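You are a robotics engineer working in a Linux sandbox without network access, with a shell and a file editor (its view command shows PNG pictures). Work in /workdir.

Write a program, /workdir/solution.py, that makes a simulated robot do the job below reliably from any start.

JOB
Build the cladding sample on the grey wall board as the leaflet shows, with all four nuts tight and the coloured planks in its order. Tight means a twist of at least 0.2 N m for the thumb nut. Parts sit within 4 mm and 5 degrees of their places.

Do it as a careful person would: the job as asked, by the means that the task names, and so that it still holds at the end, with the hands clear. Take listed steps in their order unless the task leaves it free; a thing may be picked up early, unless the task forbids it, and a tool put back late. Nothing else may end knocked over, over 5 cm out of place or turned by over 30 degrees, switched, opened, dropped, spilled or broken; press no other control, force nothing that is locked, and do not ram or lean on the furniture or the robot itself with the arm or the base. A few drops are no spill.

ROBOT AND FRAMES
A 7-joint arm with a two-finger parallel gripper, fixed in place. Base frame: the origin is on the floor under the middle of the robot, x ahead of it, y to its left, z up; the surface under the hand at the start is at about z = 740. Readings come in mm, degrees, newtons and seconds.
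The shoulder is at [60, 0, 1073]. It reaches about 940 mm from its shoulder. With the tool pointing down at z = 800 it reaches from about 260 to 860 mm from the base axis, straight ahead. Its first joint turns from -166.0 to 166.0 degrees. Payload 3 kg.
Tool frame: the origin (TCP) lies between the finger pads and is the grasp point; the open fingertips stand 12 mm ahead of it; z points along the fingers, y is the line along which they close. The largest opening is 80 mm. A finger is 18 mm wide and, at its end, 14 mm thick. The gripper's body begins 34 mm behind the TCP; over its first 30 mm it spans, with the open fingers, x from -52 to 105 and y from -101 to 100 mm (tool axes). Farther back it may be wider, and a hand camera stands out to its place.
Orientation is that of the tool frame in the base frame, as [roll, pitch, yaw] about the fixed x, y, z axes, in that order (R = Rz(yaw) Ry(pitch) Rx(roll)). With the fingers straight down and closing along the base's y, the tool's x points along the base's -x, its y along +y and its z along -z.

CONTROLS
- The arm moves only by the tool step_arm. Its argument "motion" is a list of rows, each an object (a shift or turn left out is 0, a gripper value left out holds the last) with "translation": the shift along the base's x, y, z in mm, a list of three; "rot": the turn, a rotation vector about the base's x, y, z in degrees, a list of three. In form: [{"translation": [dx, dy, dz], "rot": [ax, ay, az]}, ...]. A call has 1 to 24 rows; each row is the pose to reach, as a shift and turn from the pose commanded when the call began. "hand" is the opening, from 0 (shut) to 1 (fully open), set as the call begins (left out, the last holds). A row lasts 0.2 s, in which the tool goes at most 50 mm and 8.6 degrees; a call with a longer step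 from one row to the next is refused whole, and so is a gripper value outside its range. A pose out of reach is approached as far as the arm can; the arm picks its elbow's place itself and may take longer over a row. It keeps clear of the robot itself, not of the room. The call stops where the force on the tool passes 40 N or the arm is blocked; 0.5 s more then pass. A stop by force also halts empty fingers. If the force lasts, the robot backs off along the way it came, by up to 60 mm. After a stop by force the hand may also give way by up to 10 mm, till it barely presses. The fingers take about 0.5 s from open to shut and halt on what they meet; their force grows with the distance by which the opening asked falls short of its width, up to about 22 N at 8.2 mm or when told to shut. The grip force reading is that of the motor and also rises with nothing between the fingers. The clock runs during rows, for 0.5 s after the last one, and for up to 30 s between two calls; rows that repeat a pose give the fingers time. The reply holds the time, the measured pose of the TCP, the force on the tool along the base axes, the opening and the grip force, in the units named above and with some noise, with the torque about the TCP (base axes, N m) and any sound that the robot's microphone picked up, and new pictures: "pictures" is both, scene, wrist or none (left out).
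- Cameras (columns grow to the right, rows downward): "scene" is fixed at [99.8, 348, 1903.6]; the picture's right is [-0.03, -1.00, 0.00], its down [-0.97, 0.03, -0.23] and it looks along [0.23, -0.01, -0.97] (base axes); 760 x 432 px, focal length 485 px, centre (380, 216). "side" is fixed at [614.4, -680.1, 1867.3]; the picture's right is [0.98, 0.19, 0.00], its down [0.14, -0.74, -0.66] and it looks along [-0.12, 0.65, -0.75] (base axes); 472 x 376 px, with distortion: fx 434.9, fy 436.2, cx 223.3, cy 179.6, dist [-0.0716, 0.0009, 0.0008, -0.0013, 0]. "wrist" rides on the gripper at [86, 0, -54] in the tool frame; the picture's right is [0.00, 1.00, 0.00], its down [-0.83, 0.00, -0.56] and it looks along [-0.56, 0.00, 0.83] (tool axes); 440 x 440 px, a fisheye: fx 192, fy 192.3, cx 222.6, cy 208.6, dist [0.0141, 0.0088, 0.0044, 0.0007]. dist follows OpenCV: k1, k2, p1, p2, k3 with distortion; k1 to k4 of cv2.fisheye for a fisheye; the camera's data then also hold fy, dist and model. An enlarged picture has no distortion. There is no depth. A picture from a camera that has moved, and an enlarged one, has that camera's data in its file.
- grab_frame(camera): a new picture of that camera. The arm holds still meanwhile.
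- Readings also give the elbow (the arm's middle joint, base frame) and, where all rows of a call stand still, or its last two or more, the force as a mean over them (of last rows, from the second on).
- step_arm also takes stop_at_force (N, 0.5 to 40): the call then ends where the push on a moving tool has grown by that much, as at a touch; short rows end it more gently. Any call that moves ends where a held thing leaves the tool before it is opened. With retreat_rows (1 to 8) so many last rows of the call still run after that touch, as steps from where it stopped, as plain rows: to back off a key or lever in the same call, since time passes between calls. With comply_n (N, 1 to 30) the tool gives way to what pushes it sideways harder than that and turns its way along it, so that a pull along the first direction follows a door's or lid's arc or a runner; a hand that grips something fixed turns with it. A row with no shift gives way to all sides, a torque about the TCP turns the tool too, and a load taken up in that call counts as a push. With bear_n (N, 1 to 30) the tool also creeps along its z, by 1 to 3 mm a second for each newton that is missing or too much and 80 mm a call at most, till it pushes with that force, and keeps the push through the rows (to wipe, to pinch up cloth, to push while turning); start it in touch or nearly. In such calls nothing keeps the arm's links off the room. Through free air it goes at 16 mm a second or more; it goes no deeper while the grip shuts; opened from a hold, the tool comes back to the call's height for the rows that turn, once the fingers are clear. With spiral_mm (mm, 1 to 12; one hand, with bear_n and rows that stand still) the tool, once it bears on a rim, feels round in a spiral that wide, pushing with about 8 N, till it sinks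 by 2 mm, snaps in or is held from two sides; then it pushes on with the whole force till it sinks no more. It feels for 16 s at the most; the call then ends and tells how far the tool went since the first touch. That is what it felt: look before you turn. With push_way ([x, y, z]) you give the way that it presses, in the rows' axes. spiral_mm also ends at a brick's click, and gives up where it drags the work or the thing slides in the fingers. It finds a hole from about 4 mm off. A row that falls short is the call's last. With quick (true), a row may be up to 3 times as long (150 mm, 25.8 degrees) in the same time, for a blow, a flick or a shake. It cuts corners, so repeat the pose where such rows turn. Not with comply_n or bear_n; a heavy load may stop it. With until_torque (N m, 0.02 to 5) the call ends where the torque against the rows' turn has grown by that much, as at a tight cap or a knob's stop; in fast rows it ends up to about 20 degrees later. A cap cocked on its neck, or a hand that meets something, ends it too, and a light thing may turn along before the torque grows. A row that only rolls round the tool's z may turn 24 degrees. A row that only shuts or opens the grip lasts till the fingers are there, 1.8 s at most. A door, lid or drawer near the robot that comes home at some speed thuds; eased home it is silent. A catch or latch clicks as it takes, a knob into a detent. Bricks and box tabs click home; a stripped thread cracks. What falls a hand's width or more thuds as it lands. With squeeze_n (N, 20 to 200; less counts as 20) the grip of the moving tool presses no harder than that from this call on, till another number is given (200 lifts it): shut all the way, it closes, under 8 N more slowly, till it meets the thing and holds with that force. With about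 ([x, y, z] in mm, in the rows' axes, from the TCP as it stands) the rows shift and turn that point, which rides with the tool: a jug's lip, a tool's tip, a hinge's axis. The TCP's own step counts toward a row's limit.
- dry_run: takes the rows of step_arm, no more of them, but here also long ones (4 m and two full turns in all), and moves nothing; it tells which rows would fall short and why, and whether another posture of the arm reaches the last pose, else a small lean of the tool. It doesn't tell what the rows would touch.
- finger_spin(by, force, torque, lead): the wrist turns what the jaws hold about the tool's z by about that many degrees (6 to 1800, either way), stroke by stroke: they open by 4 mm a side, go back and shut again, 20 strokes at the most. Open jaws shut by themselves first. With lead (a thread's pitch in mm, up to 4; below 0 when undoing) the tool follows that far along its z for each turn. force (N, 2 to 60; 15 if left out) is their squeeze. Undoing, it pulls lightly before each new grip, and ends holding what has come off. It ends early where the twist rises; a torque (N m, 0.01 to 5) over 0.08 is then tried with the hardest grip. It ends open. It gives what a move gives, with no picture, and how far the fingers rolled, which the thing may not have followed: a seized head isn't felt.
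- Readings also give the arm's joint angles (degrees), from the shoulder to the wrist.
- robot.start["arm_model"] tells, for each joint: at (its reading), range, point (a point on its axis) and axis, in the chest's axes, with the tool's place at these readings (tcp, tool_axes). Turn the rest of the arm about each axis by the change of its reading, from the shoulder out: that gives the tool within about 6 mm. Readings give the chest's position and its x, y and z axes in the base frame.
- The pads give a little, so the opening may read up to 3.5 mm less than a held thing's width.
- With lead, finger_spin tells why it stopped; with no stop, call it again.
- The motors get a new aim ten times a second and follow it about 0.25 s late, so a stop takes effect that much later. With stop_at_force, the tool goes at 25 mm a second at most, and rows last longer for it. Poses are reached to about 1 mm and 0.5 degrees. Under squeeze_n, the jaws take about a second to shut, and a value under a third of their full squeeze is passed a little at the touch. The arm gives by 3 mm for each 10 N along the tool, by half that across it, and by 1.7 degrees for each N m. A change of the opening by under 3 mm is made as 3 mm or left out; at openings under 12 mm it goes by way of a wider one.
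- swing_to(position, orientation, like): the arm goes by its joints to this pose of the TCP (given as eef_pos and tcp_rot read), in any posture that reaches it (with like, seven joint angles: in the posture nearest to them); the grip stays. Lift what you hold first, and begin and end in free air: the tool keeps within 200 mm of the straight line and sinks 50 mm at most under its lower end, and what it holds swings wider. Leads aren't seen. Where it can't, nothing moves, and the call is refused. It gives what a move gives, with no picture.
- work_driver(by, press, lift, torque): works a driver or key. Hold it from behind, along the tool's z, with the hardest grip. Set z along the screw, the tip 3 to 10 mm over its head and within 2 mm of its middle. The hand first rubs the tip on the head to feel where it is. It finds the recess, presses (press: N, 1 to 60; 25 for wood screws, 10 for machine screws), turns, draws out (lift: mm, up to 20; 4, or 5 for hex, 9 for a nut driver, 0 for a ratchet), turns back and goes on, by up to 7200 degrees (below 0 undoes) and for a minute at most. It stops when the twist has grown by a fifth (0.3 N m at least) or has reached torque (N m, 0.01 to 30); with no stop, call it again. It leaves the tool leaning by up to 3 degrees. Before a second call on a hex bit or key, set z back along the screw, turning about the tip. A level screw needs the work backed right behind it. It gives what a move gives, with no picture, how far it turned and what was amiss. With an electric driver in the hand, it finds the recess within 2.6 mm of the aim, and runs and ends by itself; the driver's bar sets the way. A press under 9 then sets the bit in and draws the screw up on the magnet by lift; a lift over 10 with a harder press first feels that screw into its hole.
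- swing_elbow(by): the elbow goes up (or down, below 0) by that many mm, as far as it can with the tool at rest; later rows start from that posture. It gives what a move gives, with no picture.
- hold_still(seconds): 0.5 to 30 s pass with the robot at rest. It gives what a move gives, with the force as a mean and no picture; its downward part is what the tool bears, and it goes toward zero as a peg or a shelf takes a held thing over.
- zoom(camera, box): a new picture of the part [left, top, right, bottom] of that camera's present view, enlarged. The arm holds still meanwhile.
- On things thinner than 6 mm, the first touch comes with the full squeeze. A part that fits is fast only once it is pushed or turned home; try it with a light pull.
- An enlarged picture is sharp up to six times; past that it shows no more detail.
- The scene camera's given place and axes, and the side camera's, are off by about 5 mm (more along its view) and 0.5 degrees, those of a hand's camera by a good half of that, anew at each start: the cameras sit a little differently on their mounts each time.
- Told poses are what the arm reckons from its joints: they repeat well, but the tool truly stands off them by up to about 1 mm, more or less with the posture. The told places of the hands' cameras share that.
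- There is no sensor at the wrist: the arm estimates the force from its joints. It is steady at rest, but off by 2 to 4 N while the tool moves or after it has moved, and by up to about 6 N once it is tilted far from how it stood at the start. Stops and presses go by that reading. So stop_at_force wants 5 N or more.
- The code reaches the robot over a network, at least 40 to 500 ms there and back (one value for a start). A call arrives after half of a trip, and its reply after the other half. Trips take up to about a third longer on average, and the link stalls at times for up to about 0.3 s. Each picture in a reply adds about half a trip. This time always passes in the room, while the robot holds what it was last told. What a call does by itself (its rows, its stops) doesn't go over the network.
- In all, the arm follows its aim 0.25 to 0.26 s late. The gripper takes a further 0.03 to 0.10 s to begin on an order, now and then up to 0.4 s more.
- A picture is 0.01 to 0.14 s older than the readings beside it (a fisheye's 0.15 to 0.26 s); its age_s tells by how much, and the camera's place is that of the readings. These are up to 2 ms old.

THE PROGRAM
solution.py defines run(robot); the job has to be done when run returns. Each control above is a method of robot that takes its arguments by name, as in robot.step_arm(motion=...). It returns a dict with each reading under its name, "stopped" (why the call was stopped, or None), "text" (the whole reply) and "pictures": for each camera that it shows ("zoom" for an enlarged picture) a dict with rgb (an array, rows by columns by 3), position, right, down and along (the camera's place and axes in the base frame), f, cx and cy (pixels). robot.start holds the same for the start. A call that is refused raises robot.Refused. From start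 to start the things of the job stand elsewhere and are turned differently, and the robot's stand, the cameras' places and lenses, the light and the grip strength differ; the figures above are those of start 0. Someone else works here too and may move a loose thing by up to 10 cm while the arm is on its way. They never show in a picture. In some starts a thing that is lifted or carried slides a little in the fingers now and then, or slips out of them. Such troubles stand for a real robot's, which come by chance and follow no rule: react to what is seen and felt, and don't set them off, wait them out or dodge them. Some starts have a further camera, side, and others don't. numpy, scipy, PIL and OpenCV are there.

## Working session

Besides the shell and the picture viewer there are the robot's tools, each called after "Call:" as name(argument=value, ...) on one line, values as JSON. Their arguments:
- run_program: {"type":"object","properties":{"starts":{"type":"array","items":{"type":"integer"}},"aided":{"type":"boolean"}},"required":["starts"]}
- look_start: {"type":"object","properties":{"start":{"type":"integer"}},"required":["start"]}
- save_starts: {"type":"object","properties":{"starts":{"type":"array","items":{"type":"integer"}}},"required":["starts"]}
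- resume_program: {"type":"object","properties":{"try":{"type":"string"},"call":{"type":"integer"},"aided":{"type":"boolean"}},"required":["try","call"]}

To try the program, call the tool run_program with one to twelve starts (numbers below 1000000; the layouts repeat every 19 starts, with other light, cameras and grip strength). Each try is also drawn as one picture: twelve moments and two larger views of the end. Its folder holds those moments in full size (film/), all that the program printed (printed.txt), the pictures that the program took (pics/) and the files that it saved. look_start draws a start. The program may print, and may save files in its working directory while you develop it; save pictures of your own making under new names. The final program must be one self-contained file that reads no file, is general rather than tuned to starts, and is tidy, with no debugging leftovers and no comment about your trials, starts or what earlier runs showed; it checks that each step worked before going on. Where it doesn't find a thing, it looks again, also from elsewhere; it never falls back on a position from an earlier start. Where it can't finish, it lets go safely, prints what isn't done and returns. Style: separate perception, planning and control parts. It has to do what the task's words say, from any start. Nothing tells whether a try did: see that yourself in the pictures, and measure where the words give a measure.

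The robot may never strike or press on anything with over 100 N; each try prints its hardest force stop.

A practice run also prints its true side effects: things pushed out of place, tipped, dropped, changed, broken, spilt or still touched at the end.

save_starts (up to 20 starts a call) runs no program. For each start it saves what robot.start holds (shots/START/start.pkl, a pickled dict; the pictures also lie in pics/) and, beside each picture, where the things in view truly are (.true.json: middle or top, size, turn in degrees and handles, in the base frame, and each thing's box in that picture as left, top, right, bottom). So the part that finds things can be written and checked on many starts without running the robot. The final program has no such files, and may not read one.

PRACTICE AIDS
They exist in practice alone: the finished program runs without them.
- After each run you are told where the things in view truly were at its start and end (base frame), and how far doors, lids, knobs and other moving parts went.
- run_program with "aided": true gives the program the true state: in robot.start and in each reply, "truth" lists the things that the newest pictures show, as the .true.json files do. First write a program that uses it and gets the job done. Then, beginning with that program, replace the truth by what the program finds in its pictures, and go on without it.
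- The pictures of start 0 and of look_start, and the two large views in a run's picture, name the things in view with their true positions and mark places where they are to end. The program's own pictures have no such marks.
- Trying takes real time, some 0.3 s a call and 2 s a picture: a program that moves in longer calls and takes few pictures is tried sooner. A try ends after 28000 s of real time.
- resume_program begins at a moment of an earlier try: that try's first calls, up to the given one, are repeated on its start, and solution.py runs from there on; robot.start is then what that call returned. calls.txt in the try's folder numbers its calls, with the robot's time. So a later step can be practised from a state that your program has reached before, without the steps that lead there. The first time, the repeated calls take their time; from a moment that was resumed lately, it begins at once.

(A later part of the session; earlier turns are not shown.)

Call:
run_program(starts=[57,59,62,63,65,66,68,71,73,75])

```text
start 57: the program ran to its end; ended at 2118 s after 1487 calls; force stops 0; side effects: none; picture: runs/048_start57/film.png
truly, at the start (base frame, mm): wall board middle [454.0, 371.0, 767.0], turned -45.0 degrees; thermal pad middle [215.0, 516.0, 745.0], turned -14.0 degrees; wall bracket middle [127.0, 456.0, 764.0], turned -12.0 degrees; thermal pad middle [16.0, 616.0, 745.0], turned 151.0 degrees; wall bracket middle [332.0, 703.0, 764.0], turned -177.0 degrees; thermal pad middle [158.0, 725.0, 745.0], turned 119.0 degrees; wall bracket middle [91.0, 656.0, 764.0], turned 29.0 degrees; thermal pad middle [160.0, 585.0, 745.0], turned -117.0 degrees; wall bracket middle [268.0, 600.0, 764.0], turned 40.0 degrees; insulation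 slab middle [714.0, -63.0, 760.0], turned -116.0 degrees; carrier rail middle [257.0, 458.0, 752.0], turned 47.0 degrees; carrier rail middle [567.0, 203.0, 752.0], turned 48.0 degrees; white plank middle [655.0, 123.0, 750.0], turned -50.0 degrees; green plank middle [476.0, 20.0, 750.0], turned -52.0 degrees; red plank middle [734.0, 201.0, 750.0], turned 149.0 degrees; black plank middle [580.0, 60.0, 750.0], turned -41.0 degrees
truly, at the end (base frame, mm): wall board middle [453.0, 370.0, 767.0], turned -45.0 degrees; thermal pad middle [453.0, 496.0, 765.0], turned -45.0 degrees; wall bracket middle [570.0, 359.0, 794.0], turned -45.0 degrees; thermal pad middle [453.0, 243.0, 765.0], turned 135.0 degrees; wall bracket middle [335.0, 380.0, 794.0], turned 135.0 degrees; thermal pad middle [326.0, 371.0, 765.0], turned 135.0 degrees; wall bracket middle [463.0, 253.0, 794.0], turned 135.0 degrees; thermal pad middle [579.0, 369.0, 765.0], turned -45.0 degrees; wall bracket middle [443.0, 487.0, 794.0], turned -45.0 degrees; insulation slab middle [714.0, -63.0, 760.0], turned -116.0 degrees; carrier rail middle [255.0, 459.0, 752.0], turned 47.0 degrees; carrier rail middle [567.0, 203.0, 752.0], turned 48.0 degrees; white plank middle [655.0, 123.0, 750.0], turned -50.0 degrees; green plank middle [476.0, 20.0, 750.0], turned -52.0 degrees; red plank middle [734.0, 201.0, 750.0], turned 149.0 degrees; black plank middle [580.0, 60.0, 750.0], turned -41.0 degrees
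The job is not done: a thumb nut could not be fitted. Not fitted: 1 x thumb nut, 1 x slab, 2 x rail, 1 x white plank, 1 x green plank, 1 x red plank, 1 x black plank.
calls 1487 real 2877 cpu 236

start 59: the program ran to its end; ended at 1748 s after 1075 calls; force stops 0; side effects: none; picture: runs/048_start59/film.png
truly, at the start (base frame, mm): wall board middle [474.0, 389.0, 767.0], turned -43.0 degrees; thermal pad middle [224.0, 311.0, 745.0], turned -119.0 degrees; wall bracket middle [73.0, 527.0, 764.0], turned 115.0 degrees; thermal pad middle [237.0, 546.0, 745.0], turned -57.0 degrees; wall bracket middle [311.0, 809.0, 764.0], turned 8.0 degrees; thermal pad middle [344.0, 614.0, 745.0], turned 147.0 degrees; wall bracket middle [153.0, 422.0, 764.0], turned 27.0 degrees; thermal pad middle [297.0, 687.0, 745.0], turned 173.0 degrees; wall bracket middle [162.0, 620.0, 764.0], turned -116.0 degrees; insulation slab middle [707.0, 13.0, 760.0], turned 44.0 degrees; carrier rail middle [335.0, 524.0, 752.0], turned 45.0 degrees; carrier rail middle [556.0, 205.0, 752.0], turned 43.0 degrees; white plank middle [636.0, 126.0, 750.0], turned -39.0 degrees; green plank middle [572.0, 51.0, 750.0], turned -47.0 degrees; red plank middle [829.0, 295.0, 750.0], turned 8.0 degrees; black plank middle [832.0, 11.0, 750.0], turned -144.0 degrees
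truly, at the end (base frame, mm): wall board middle [476.0, 388.0, 767.0], turned -43.0 degrees; thermal pad middle [350.0, 384.0, 765.0], turned 138.0 degrees; wall bracket middle [491.0, 272.0, 794.0], turned 137.0 degrees; thermal pad middle [482.0, 262.0, 765.0], turned 137.0 degrees; wall bracket middle [593.0, 383.0, 794.0], turned -43.0 degrees; thermal pad middle [602.0, 393.0, 765.0], turned -43.0 degrees; wall bracket middle [358.0, 394.0, 794.0], turned 137.0 degrees; thermal pad middle [470.0, 515.0, 765.0], turned -43.0 degrees; wall bracket middle [461.0, 504.0, 794.0], turned -43.0 degrees; insulation slab middle [475.0, 388.0, 780.0], turned 137.0 degrees; carrier rail middle [445.0, 355.0, 822.0], turned -43.0 degrees; carrier rail middle [507.0, 421.0, 822.0], turned 137.0 degrees; white plank middle [402.0, 456.0, 830.0], turned -133.0 degrees; green plank middle [451.0, 411.0, 830.0], turned 47.0 degrees; red plank middle [499.0, 366.0, 830.0], turned -133.0 degrees; black plank middle [549.0, 322.0, 830.0], turned -133.0 degrees
calls 1075 real 2959 cpu 150

start 62: the program ran to its end; ended at 2693 s after 1636 calls; force stops 0; side effects: none; picture: runs/048_start62/film.png
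truly, at the start (base frame, mm): wall board middle [573.0, 264.0, 767.0], turned -44.0 degrees; thermal pad middle [220.0, 565.0, 745.0], turned -5.0 degrees; wall bracket middle [264.0, 372.0, 764.0], turned -84.0 degrees; thermal pad middle [318.0, 480.0, 745.0], turned 86.0 degrees; wall bracket middle [100.0, 476.0, 764.0], turned -57.0 degrees; thermal pad middle [377.0, 430.0, 745.0], turned -47.0 degrees; wall bracket middle [522.0, 596.0, 764.0], turned 135.0 degrees; thermal pad middle [420.0, 726.0, 745.0], turned 34.0 degrees; wall bracket middle [392.0, 571.0, 764.0], turned 94.0 degrees; insulation slab middle [914.0, -33.0, 760.0], turned 37.0 degrees; carrier rail middle [442.0, 426.0, 752.0], turned 45.0 degrees; carrier rail middle [692.0, 117.0, 752.0], turned 46.0 degrees; white plank middle [789.0, 60.0, 750.0], turned -40.0 degrees; green plank middle [677.0, -92.0, 750.0], turned -81.0 degrees; red plank middle [913.0, 161.0, 750.0], turned -128.0 degrees; black plank middle [747.0, -2.0, 750.0], turned -47.0 degrees
truly, at the end (base frame, mm): wall board middle [571.0, 264.0, 767.0], turned -44.0 degrees; thermal pad middle [698.0, 266.0, 765.0], turned -44.0 degrees; wall bracket middle [454.0, 272.0, 794.0], turned 136.0 degrees; thermal pad middle [567.0, 391.0, 765.0], turned -44.0 degrees; wall bracket middle [584.0, 148.0, 794.0], turned 136.0 degrees; thermal pad middle [444.0, 262.0, 765.0], turned 136.0 degrees; wall bracket middle [689.0, 256.0, 794.0], turned -44.0 degrees; thermal pad middle [575.0, 137.0, 765.0], turned 136.0 degrees; wall bracket middle [558.0, 381.0, 794.0], turned -44.0 degrees; insulation slab middle [571.0, 265.0, 780.0], turned -44.0 degrees; carrier rail middle [540.0, 232.0, 822.0], turned -44.0 degrees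; carrier rail middle [603.0, 297.0, 822.0], turned -44.0 degrees; white plank middle [499.0, 333.0, 830.0], turned 46.0 degrees; green plank middle [547.0, 287.0, 830.0], turned 46.0 degrees; red plank middle [829.0, 21.0, 750.0], turned 133.0 degrees; black plank middle [747.0, -2.0, 750.0], turned -47.0 degrees
EXC KeyboardInterrupt('dev time limit')
calls 1636 real 3901 cpu 231

start 63: the program ran to its end; ended at 1224 s after 590 calls; force stops 0; side effects: none; picture: runs/048_start63/film.png
truly, at the start (base frame, mm): wall board middle [436.0, 344.0, 767.0], turned -43.0 degrees; thermal pad middle [189.0, 320.0, 745.0], turned 23.0 degrees; wall bracket middle [12.0, 513.0, 764.0], turned -173.0 degrees; thermal pad middle [91.0, 659.0, 745.0], turned 147.0 degrees; wall bracket middle [127.0, 496.0, 764.0], turned 147.0 degrees; thermal pad middle [316.0, 657.0, 745.0], turned -80.0 degrees; wall bracket middle [250.0, 563.0, 764.0], turned 177.0 degrees; thermal pad middle [230.0, 714.0, 745.0], turned -64.0 degrees; wall bracket middle [429.0, 717.0, 764.0], turned -37.0 degrees; insulation slab middle [725.0, -54.0, 760.0], turned -125.0 degrees; carrier rail middle [301.0, 471.0, 752.0], turned 47.0 degrees; carrier rail middle [572.0, 209.0, 752.0], turned 49.0 degrees; white plank middle [663.0, 112.0, 750.0], turned -56.0 degrees; green plank middle [477.0, 26.0, 750.0], turned -47.0 degrees; red plank middle [777.0, 228.0, 750.0], turned -133.0 degrees; black plank middle [610.0, 45.0, 750.0], turned -45.0 degrees
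truly, at the end (base frame, mm): wall board middle [436.0, 344.0, 767.0], turned -43.0 degrees; thermal pad middle [432.0, 471.0, 765.0], turned -43.0 degrees; wall bracket middle [12.0, 513.0, 764.0], turned -173.0 degrees; thermal pad middle [91.0, 659.0, 745.0], turned 147.0 degrees; wall bracket middle [127.0, 496.0, 764.0], turned 147.0 degrees; thermal pad middle [369.0, 594.0, 745.0], turned -53.0 degrees; wall bracket middle [250.0, 563.0, 764.0], turned 177.0 degrees; thermal pad middle [230.0, 714.0, 745.0], turned -64.0 degrees; wall bracket middle [429.0, 717.0, 764.0], turned -37.0 degrees; insulation slab middle [725.0, -54.0, 760.0], turned -125.0 degrees; carrier rail middle [309.0, 484.0, 752.0], turned 45.0 degrees; carrier rail middle [572.0, 209.0, 752.0], turned 49.0 degrees; white plank middle [663.0, 112.0, 750.0], turned -56.0 degrees; green plank middle [477.0, 26.0, 750.0], turned -47.0 degrees; red plank middle [777.0, 228.0, 750.0], turned -133.0 degrees; black plank middle [610.0, 45.0, 750.0], turned -45.0 degrees
The job is not done: a pad could not be fitted. Not fitted: 3 x pad, 4 x bracket, 4 x thumb nut, 1 x slab, 2 x rail, 1 x white plank, 1 x green plank, 1 x red plank, 1 x black plank.
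calls 590 real 1202 cpu 217

start 65: the program ran to its end; ended at 617 s after 310 calls; force stops 0; side effects: none; picture: runs/048_start65/film.png
truly, at the start (base frame, mm): wall board middle [525.0, 368.0, 767.0], turned -41.0 degrees; thermal pad middle [170.0, 410.0, 745.0], turned 88.0 degrees; wall bracket middle [52.0, 574.0, 764.0], turned 67.0 degrees; thermal pad middle [288.0, 553.0, 745.0], turned 146.0 degrees; wall bracket middle [173.0, 533.0, 764.0], turned -127.0 degrees; thermal pad middle [291.0, 682.0, 745.0], turned 48.0 degrees; wall bracket middle [181.0, 647.0, 764.0], turned -2.0 degrees; thermal pad middle [469.0, 605.0, 745.0], turned 25.0 degrees; wall bracket middle [522.0, 726.0, 764.0], turned -14.0 degrees; insulation slab middle [779.0, -71.0, 760.0], turned -137.0 degrees; carrier rail middle [346.0, 462.0, 752.0], turned 42.0 degrees; carrier rail middle [618.0, 172.0, 752.0], turned 45.0 degrees; white plank middle [745.0, 105.0, 750.0], turned -43.0 degrees; green plank middle [588.0, -14.0, 750.0], turned -42.0 degrees; red plank middle [848.0, 196.0, 750.0], turned -86.0 degrees; black plank middle [660.0, 29.0, 750.0], turned -41.0 degrees
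truly, at the end (base frame, mm): wall board middle [525.0, 368.0, 767.0], turned -41.0 degrees; thermal pad middle [399.0, 360.0, 765.0], turned 139.0 degrees; wall bracket middle [508.0, 484.0, 794.0], turned -41.0 degrees; thermal pad middle [652.0, 375.0, 765.0], turned -41.0 degrees; wall bracket middle [544.0, 252.0, 794.0], turned 138.0 degrees; thermal pad middle [517.0, 494.0, 765.0], turned -41.0 degrees; wall bracket middle [408.0, 371.0, 794.0], turned 139.0 degrees; thermal pad middle [535.0, 242.0, 765.0], turned -41.0 degrees; wall bracket middle [584.0, 641.0, 760.0], turned -142.0 degrees; insulation slab middle [779.0, -71.0, 760.0], turned -137.0 degrees; carrier rail middle [346.0, 462.0, 752.0], turned 42.0 degrees; carrier rail middle [618.0, 172.0, 752.0], turned 45.0 degrees; white plank middle [745.0, 105.0, 750.0], turned -43.0 degrees; green plank middle [588.0, -14.0, 750.0], turned -42.0 degrees; red plank middle [848.0, 196.0, 750.0], turned -86.0 degrees; black plank middle [660.0, 29.0, 750.0], turned -41.0 degrees
The job is not done: a bracket lies where the hand cannot get at it. Not fitted: 1 x bracket, 4 x thumb nut, 1 x slab, 2 x rail, 1 x white plank, 1 x green plank, 1 x red plank, 1 x black plank.
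calls 310 real 637 cpu 57

start 66: the program ran to its end; ended at 1926 s after 1052 calls; force stops 1, the hardest at 40 N; side effects: none; picture: runs/048_start66/film.png
truly, at the start (base frame, mm): wall board middle [532.0, 409.0, 767.0], turned 52.0 degrees; thermal pad middle [204.0, 473.0, 745.0], turned -43.0 degrees; wall bracket middle [287.0, 530.0, 764.0], turned -165.0 degrees; thermal pad middle [271.0, 661.0, 745.0], turned -44.0 degrees; wall bracket middle [93.0, 581.0, 764.0], turned 159.0 degrees; thermal pad middle [449.0, 776.0, 745.0], turned 84.0 degrees; wall bracket middle [361.0, 590.0, 764.0], turned -120.0 degrees; thermal pad middle [472.0, 667.0, 745.0], turned -32.0 degrees; wall bracket middle [371.0, 712.0, 764.0], turned 47.0 degrees; insulation slab middle [857.0, 42.0, 760.0], turned -140.0 degrees; carrier rail middle [385.0, 503.0, 752.0], turned 45.0 degrees; carrier rail middle [660.0, 228.0, 752.0], turned 45.0 degrees; white plank middle [756.0, 164.0, 750.0], turned -53.0 degrees; green plank middle [638.0, 11.0, 750.0], turned 163.0 degrees; red plank middle [888.0, 306.0, 750.0], turned 60.0 degrees; black plank middle [696.0, 101.0, 750.0], turned -48.0 degrees
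truly, at the end (base frame, mm): wall board middle [533.0, 407.0, 767.0], turned 52.0 degrees; thermal pad middle [547.0, 281.0, 765.0], turned -128.0 degrees; wall bracket middle [536.0, 290.0, 794.0], turned -128.0 degrees; thermal pad middle [519.0, 532.0, 765.0], turned 52.0 degrees; wall bracket middle [418.0, 383.0, 794.0], turned 52.0 degrees; thermal pad middle [406.0, 392.0, 765.0], turned 52.0 degrees; wall bracket middle [647.0, 430.0, 794.0], turned -129.0 degrees; thermal pad middle [659.0, 422.0, 765.0], turned -129.0 degrees; wall bracket middle [529.0, 524.0, 794.0], turned 51.0 degrees; insulation slab middle [533.0, 407.0, 780.0], turned -128.0 degrees; carrier rail middle [498.0, 435.0, 822.0], turned 51.0 degrees; carrier rail middle [568.0, 379.0, 822.0], turned 51.0 degrees; white plank middle [595.0, 486.0, 830.0], turned 142.0 degrees; green plank middle [554.0, 434.0, 830.0], turned 141.0 degrees; red plank middle [513.0, 382.0, 830.0], turned 142.0 degrees; black plank middle [472.0, 330.0, 830.0], turned -39.0 degrees
calls 1052 real 2975 cpu 175

start 68: the program ran to its end; ended at 1695 s after 1051 calls; force stops 0; side effects: none; picture: runs/048_start68/film.png
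truly, at the start (base frame, mm): wall board middle [521.0, 377.0, 767.0], turned -43.0 degrees; thermal pad middle [198.0, 560.0, 745.0], turned -175.0 degrees; wall bracket middle [136.0, 490.0, 764.0], turned 11.0 degrees; thermal pad middle [301.0, 289.0, 745.0], turned -55.0 degrees; wall bracket middle [262.0, 758.0, 764.0], turned -26.0 degrees; thermal pad middle [329.0, 543.0, 745.0], turned -38.0 degrees; wall bracket middle [248.0, 625.0, 764.0], turned 58.0 degrees; thermal pad middle [395.0, 627.0, 745.0], turned 90.0 degrees; wall bracket middle [490.0, 776.0, 764.0], turned -50.0 degrees; insulation slab middle [810.0, -46.0, 760.0], turned 51.0 degrees; carrier rail middle [350.0, 467.0, 752.0], turned 45.0 degrees; carrier rail middle [641.0, 221.0, 752.0], turned 47.0 degrees; white plank middle [711.0, 121.0, 750.0], turned -51.0 degrees; green plank middle [619.0, -4.0, 750.0], turned -44.0 degrees; red plank middle [837.0, 242.0, 750.0], turned -84.0 degrees; black plank middle [666.0, 66.0, 750.0], turned -45.0 degrees
truly, at the end (base frame, mm): wall board middle [521.0, 376.0, 767.0], turned -42.0 degrees; thermal pad middle [394.0, 371.0, 765.0], turned 138.0 degrees; wall bracket middle [505.0, 493.0, 794.0], turned -42.0 degrees; thermal pad middle [514.0, 503.0, 765.0], turned -42.0 degrees; wall bracket middle [536.0, 259.0, 794.0], turned 138.0 degrees; thermal pad middle [527.0, 249.0, 765.0], turned 138.0 degrees; wall bracket middle [638.0, 370.0, 794.0], turned -43.0 degrees; thermal pad middle [647.0, 380.0, 765.0], turned -43.0 degrees; wall bracket middle [403.0, 380.0, 794.0], turned 138.0 degrees; insulation slab middle [522.0, 376.0, 780.0], turned 138.0 degrees; carrier rail middle [490.0, 343.0, 822.0], turned 138.0 degrees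; carrier rail middle [551.0, 410.0, 822.0], turned 137.0 degrees; white plank middle [447.0, 444.0, 830.0], turned -133.0 degrees; green plank middle [495.0, 398.0, 830.0], turned 47.0 degrees; red plank middle [544.0, 354.0, 830.0], turned -133.0 degrees; black plank middle [593.0, 310.0, 830.0], turned 47.0 degrees
calls 1051 real 2825 cpu 115

start 71: the program ran to its end; ended at 1710 s after 922 calls; force stops 0; side effects: none; picture: runs/048_start71/film.png
truly, at the start (base frame, mm): wall board middle [392.0, 414.0, 767.0], turned -135.0 degrees; thermal pad middle [236.0, 617.0, 745.0], turned -39.0 degrees; wall bracket middle [-14.0, 506.0, 764.0], turned 158.0 degrees; thermal pad middle [91.0, 832.0, 745.0], turned -115.0 degrees; wall bracket middle [69.0, 580.0, 764.0], turned 33.0 degrees; thermal pad middle [267.0, 711.0, 745.0], turned -121.0 degrees; wall bracket middle [123.0, 656.0, 764.0], turned -151.0 degrees; thermal pad middle [206.0, 788.0, 745.0], turned 167.0 degrees; wall bracket middle [352.0, 795.0, 764.0], turned 16.0 degrees; insulation slab middle [676.0, 51.0, 760.0], turned 36.0 degrees; carrier rail middle [238.0, 491.0, 752.0], turned 41.0 degrees; carrier rail middle [493.0, 269.0, 752.0], turned 45.0 degrees; white plank middle [584.0, 203.0, 750.0], turned -49.0 degrees; green plank middle [462.0, 75.0, 750.0], turned -37.0 degrees; red plank middle [672.0, 275.0, 750.0], turned -35.0 degrees; black plank middle [537.0, 139.0, 750.0], turned -44.0 degrees
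truly, at the end (base frame, mm): wall board middle [393.0, 413.0, 767.0], turned -135.0 degrees; thermal pad middle [266.0, 412.0, 765.0], turned 44.0 degrees; wall bracket middle [275.0, 402.0, 794.0], turned 44.0 degrees; thermal pad middle [392.0, 286.0, 765.0], turned -135.0 degrees; wall bracket middle [403.0, 530.0, 794.0], turned 44.0 degrees; thermal pad middle [520.0, 413.0, 765.0], turned -135.0 degrees; wall bracket middle [382.0, 296.0, 794.0], turned -135.0 degrees; thermal pad middle [393.0, 539.0, 765.0], turned 45.0 degrees; wall bracket middle [509.0, 422.0, 794.0], turned -135.0 degrees; insulation slab middle [393.0, 413.0, 780.0], turned 45.0 degrees; carrier rail middle [359.0, 444.0, 822.0], turned 45.0 degrees; carrier rail middle [424.0, 381.0, 822.0], turned 45.0 degrees; white plank middle [321.0, 342.0, 830.0], turned 136.0 degrees; green plank middle [368.0, 389.0, 830.0], turned -44.0 degrees; red plank middle [415.0, 435.0, 830.0], turned -44.0 degrees; black plank middle [462.0, 482.0, 830.0], turned -44.0 degrees
calls 922 real 2570 cpu 119

start 73: the program ran to its end; ended at 1749 s after 1034 calls; force stops 0; side effects: none; picture: runs/048_start73/film.png
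truly, at the start (base frame, mm): wall board middle [517.0, 349.0, 767.0], turned -45.0 degrees; thermal pad middle [227.0, 428.0, 745.0], turned -43.0 degrees; wall bracket middle [88.0, 558.0, 764.0], turned 94.0 degrees; thermal pad middle [164.0, 464.0, 745.0], turned 148.0 degrees; wall bracket middle [295.0, 613.0, 764.0], turned -48.0 degrees; thermal pad middle [280.0, 497.0, 745.0], turned -35.0 degrees; wall bracket middle [190.0, 696.0, 764.0], turned -4.0 degrees; thermal pad middle [434.0, 656.0, 745.0], turned 109.0 degrees; wall bracket middle [371.0, 788.0, 764.0], turned -174.0 degrees; insulation slab middle [814.0, -11.0, 760.0], turned 43.0 degrees; carrier rail middle [338.0, 451.0, 752.0], turned 44.0 degrees; carrier rail middle [624.0, 199.0, 752.0], turned 43.0 degrees; white plank middle [714.0, 130.0, 750.0], turned -34.0 degrees; green plank middle [584.0, 4.0, 750.0], turned -65.0 degrees; red plank middle [861.0, 240.0, 750.0], turned -105.0 degrees; black plank middle [671.0, 59.0, 750.0], turned -42.0 degrees
truly, at the end (base frame, mm): wall board middle [515.0, 348.0, 767.0], turned -45.0 degrees; thermal pad middle [641.0, 348.0, 765.0], turned -45.0 degrees; wall bracket middle [505.0, 466.0, 794.0], turned -45.0 degrees; thermal pad middle [388.0, 350.0, 765.0], turned 135.0 degrees; wall bracket middle [632.0, 337.0, 794.0], turned -46.0 degrees; thermal pad middle [514.0, 475.0, 765.0], turned -45.0 degrees; wall bracket middle [398.0, 360.0, 794.0], turned 135.0 degrees; thermal pad middle [515.0, 222.0, 765.0], turned 135.0 degrees; wall bracket middle [525.0, 231.0, 794.0], turned 135.0 degrees; insulation slab middle [515.0, 348.0, 780.0], turned 135.0 degrees; carrier rail middle [547.0, 381.0, 822.0], turned -45.0 degrees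; carrier rail middle [482.0, 317.0, 822.0], turned 135.0 degrees; white plank middle [444.0, 419.0, 830.0], turned -135.0 degrees; green plank middle [490.0, 373.0, 830.0], turned 45.0 degrees; red plank middle [537.0, 326.0, 830.0], turned -135.0 degrees; black plank middle [584.0, 279.0, 830.0], turned 45.0 degrees
calls 1034 real 2559 cpu 154

start 75: the program ran to its end; ended at 2315 s after 1213 calls; force stops 2, the hardest at 40 N; side effects: none; picture: runs/048_start75/film.png
truly, at the start (base frame, mm): wall board middle [715.0, 2.0, 767.0], turned -88.0 degrees; thermal pad middle [614.0, 346.0, 745.0], turned 87.0 degrees; wall bracket middle [516.0, 297.0, 764.0], turned 138.0 degrees; thermal pad middle [622.0, 269.0, 745.0], turned -87.0 degrees; wall bracket middle [538.0, 443.0, 764.0], turned 33.0 degrees; thermal pad middle [771.0, 251.0, 745.0], turned -95.0 degrees; wall bracket middle [742.0, 442.0, 764.0], turned 62.0 degrees; thermal pad middle [867.0, 336.0, 745.0], turned 123.0 degrees; wall bracket middle [768.0, 334.0, 764.0], turned 90.0 degrees; insulation slab middle [581.0, -494.0, 760.0], turned 159.0 degrees; carrier rail middle [678.0, 183.0, 752.0], turned 0.0 degrees; carrier rail middle [671.0, -203.0, 752.0], turned -8.0 degrees; white plank middle [720.0, -324.0, 750.0], turned -91.0 degrees; green plank middle [523.0, -327.0, 750.0], turned -81.0 degrees; red plank middle [826.0, -344.0, 750.0], turned -88.0 degrees; black plank middle [625.0, -329.0, 750.0], turned -84.0 degrees
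truly, at the end (base frame, mm): 
calls 1213 real 3366 cpu 240
```

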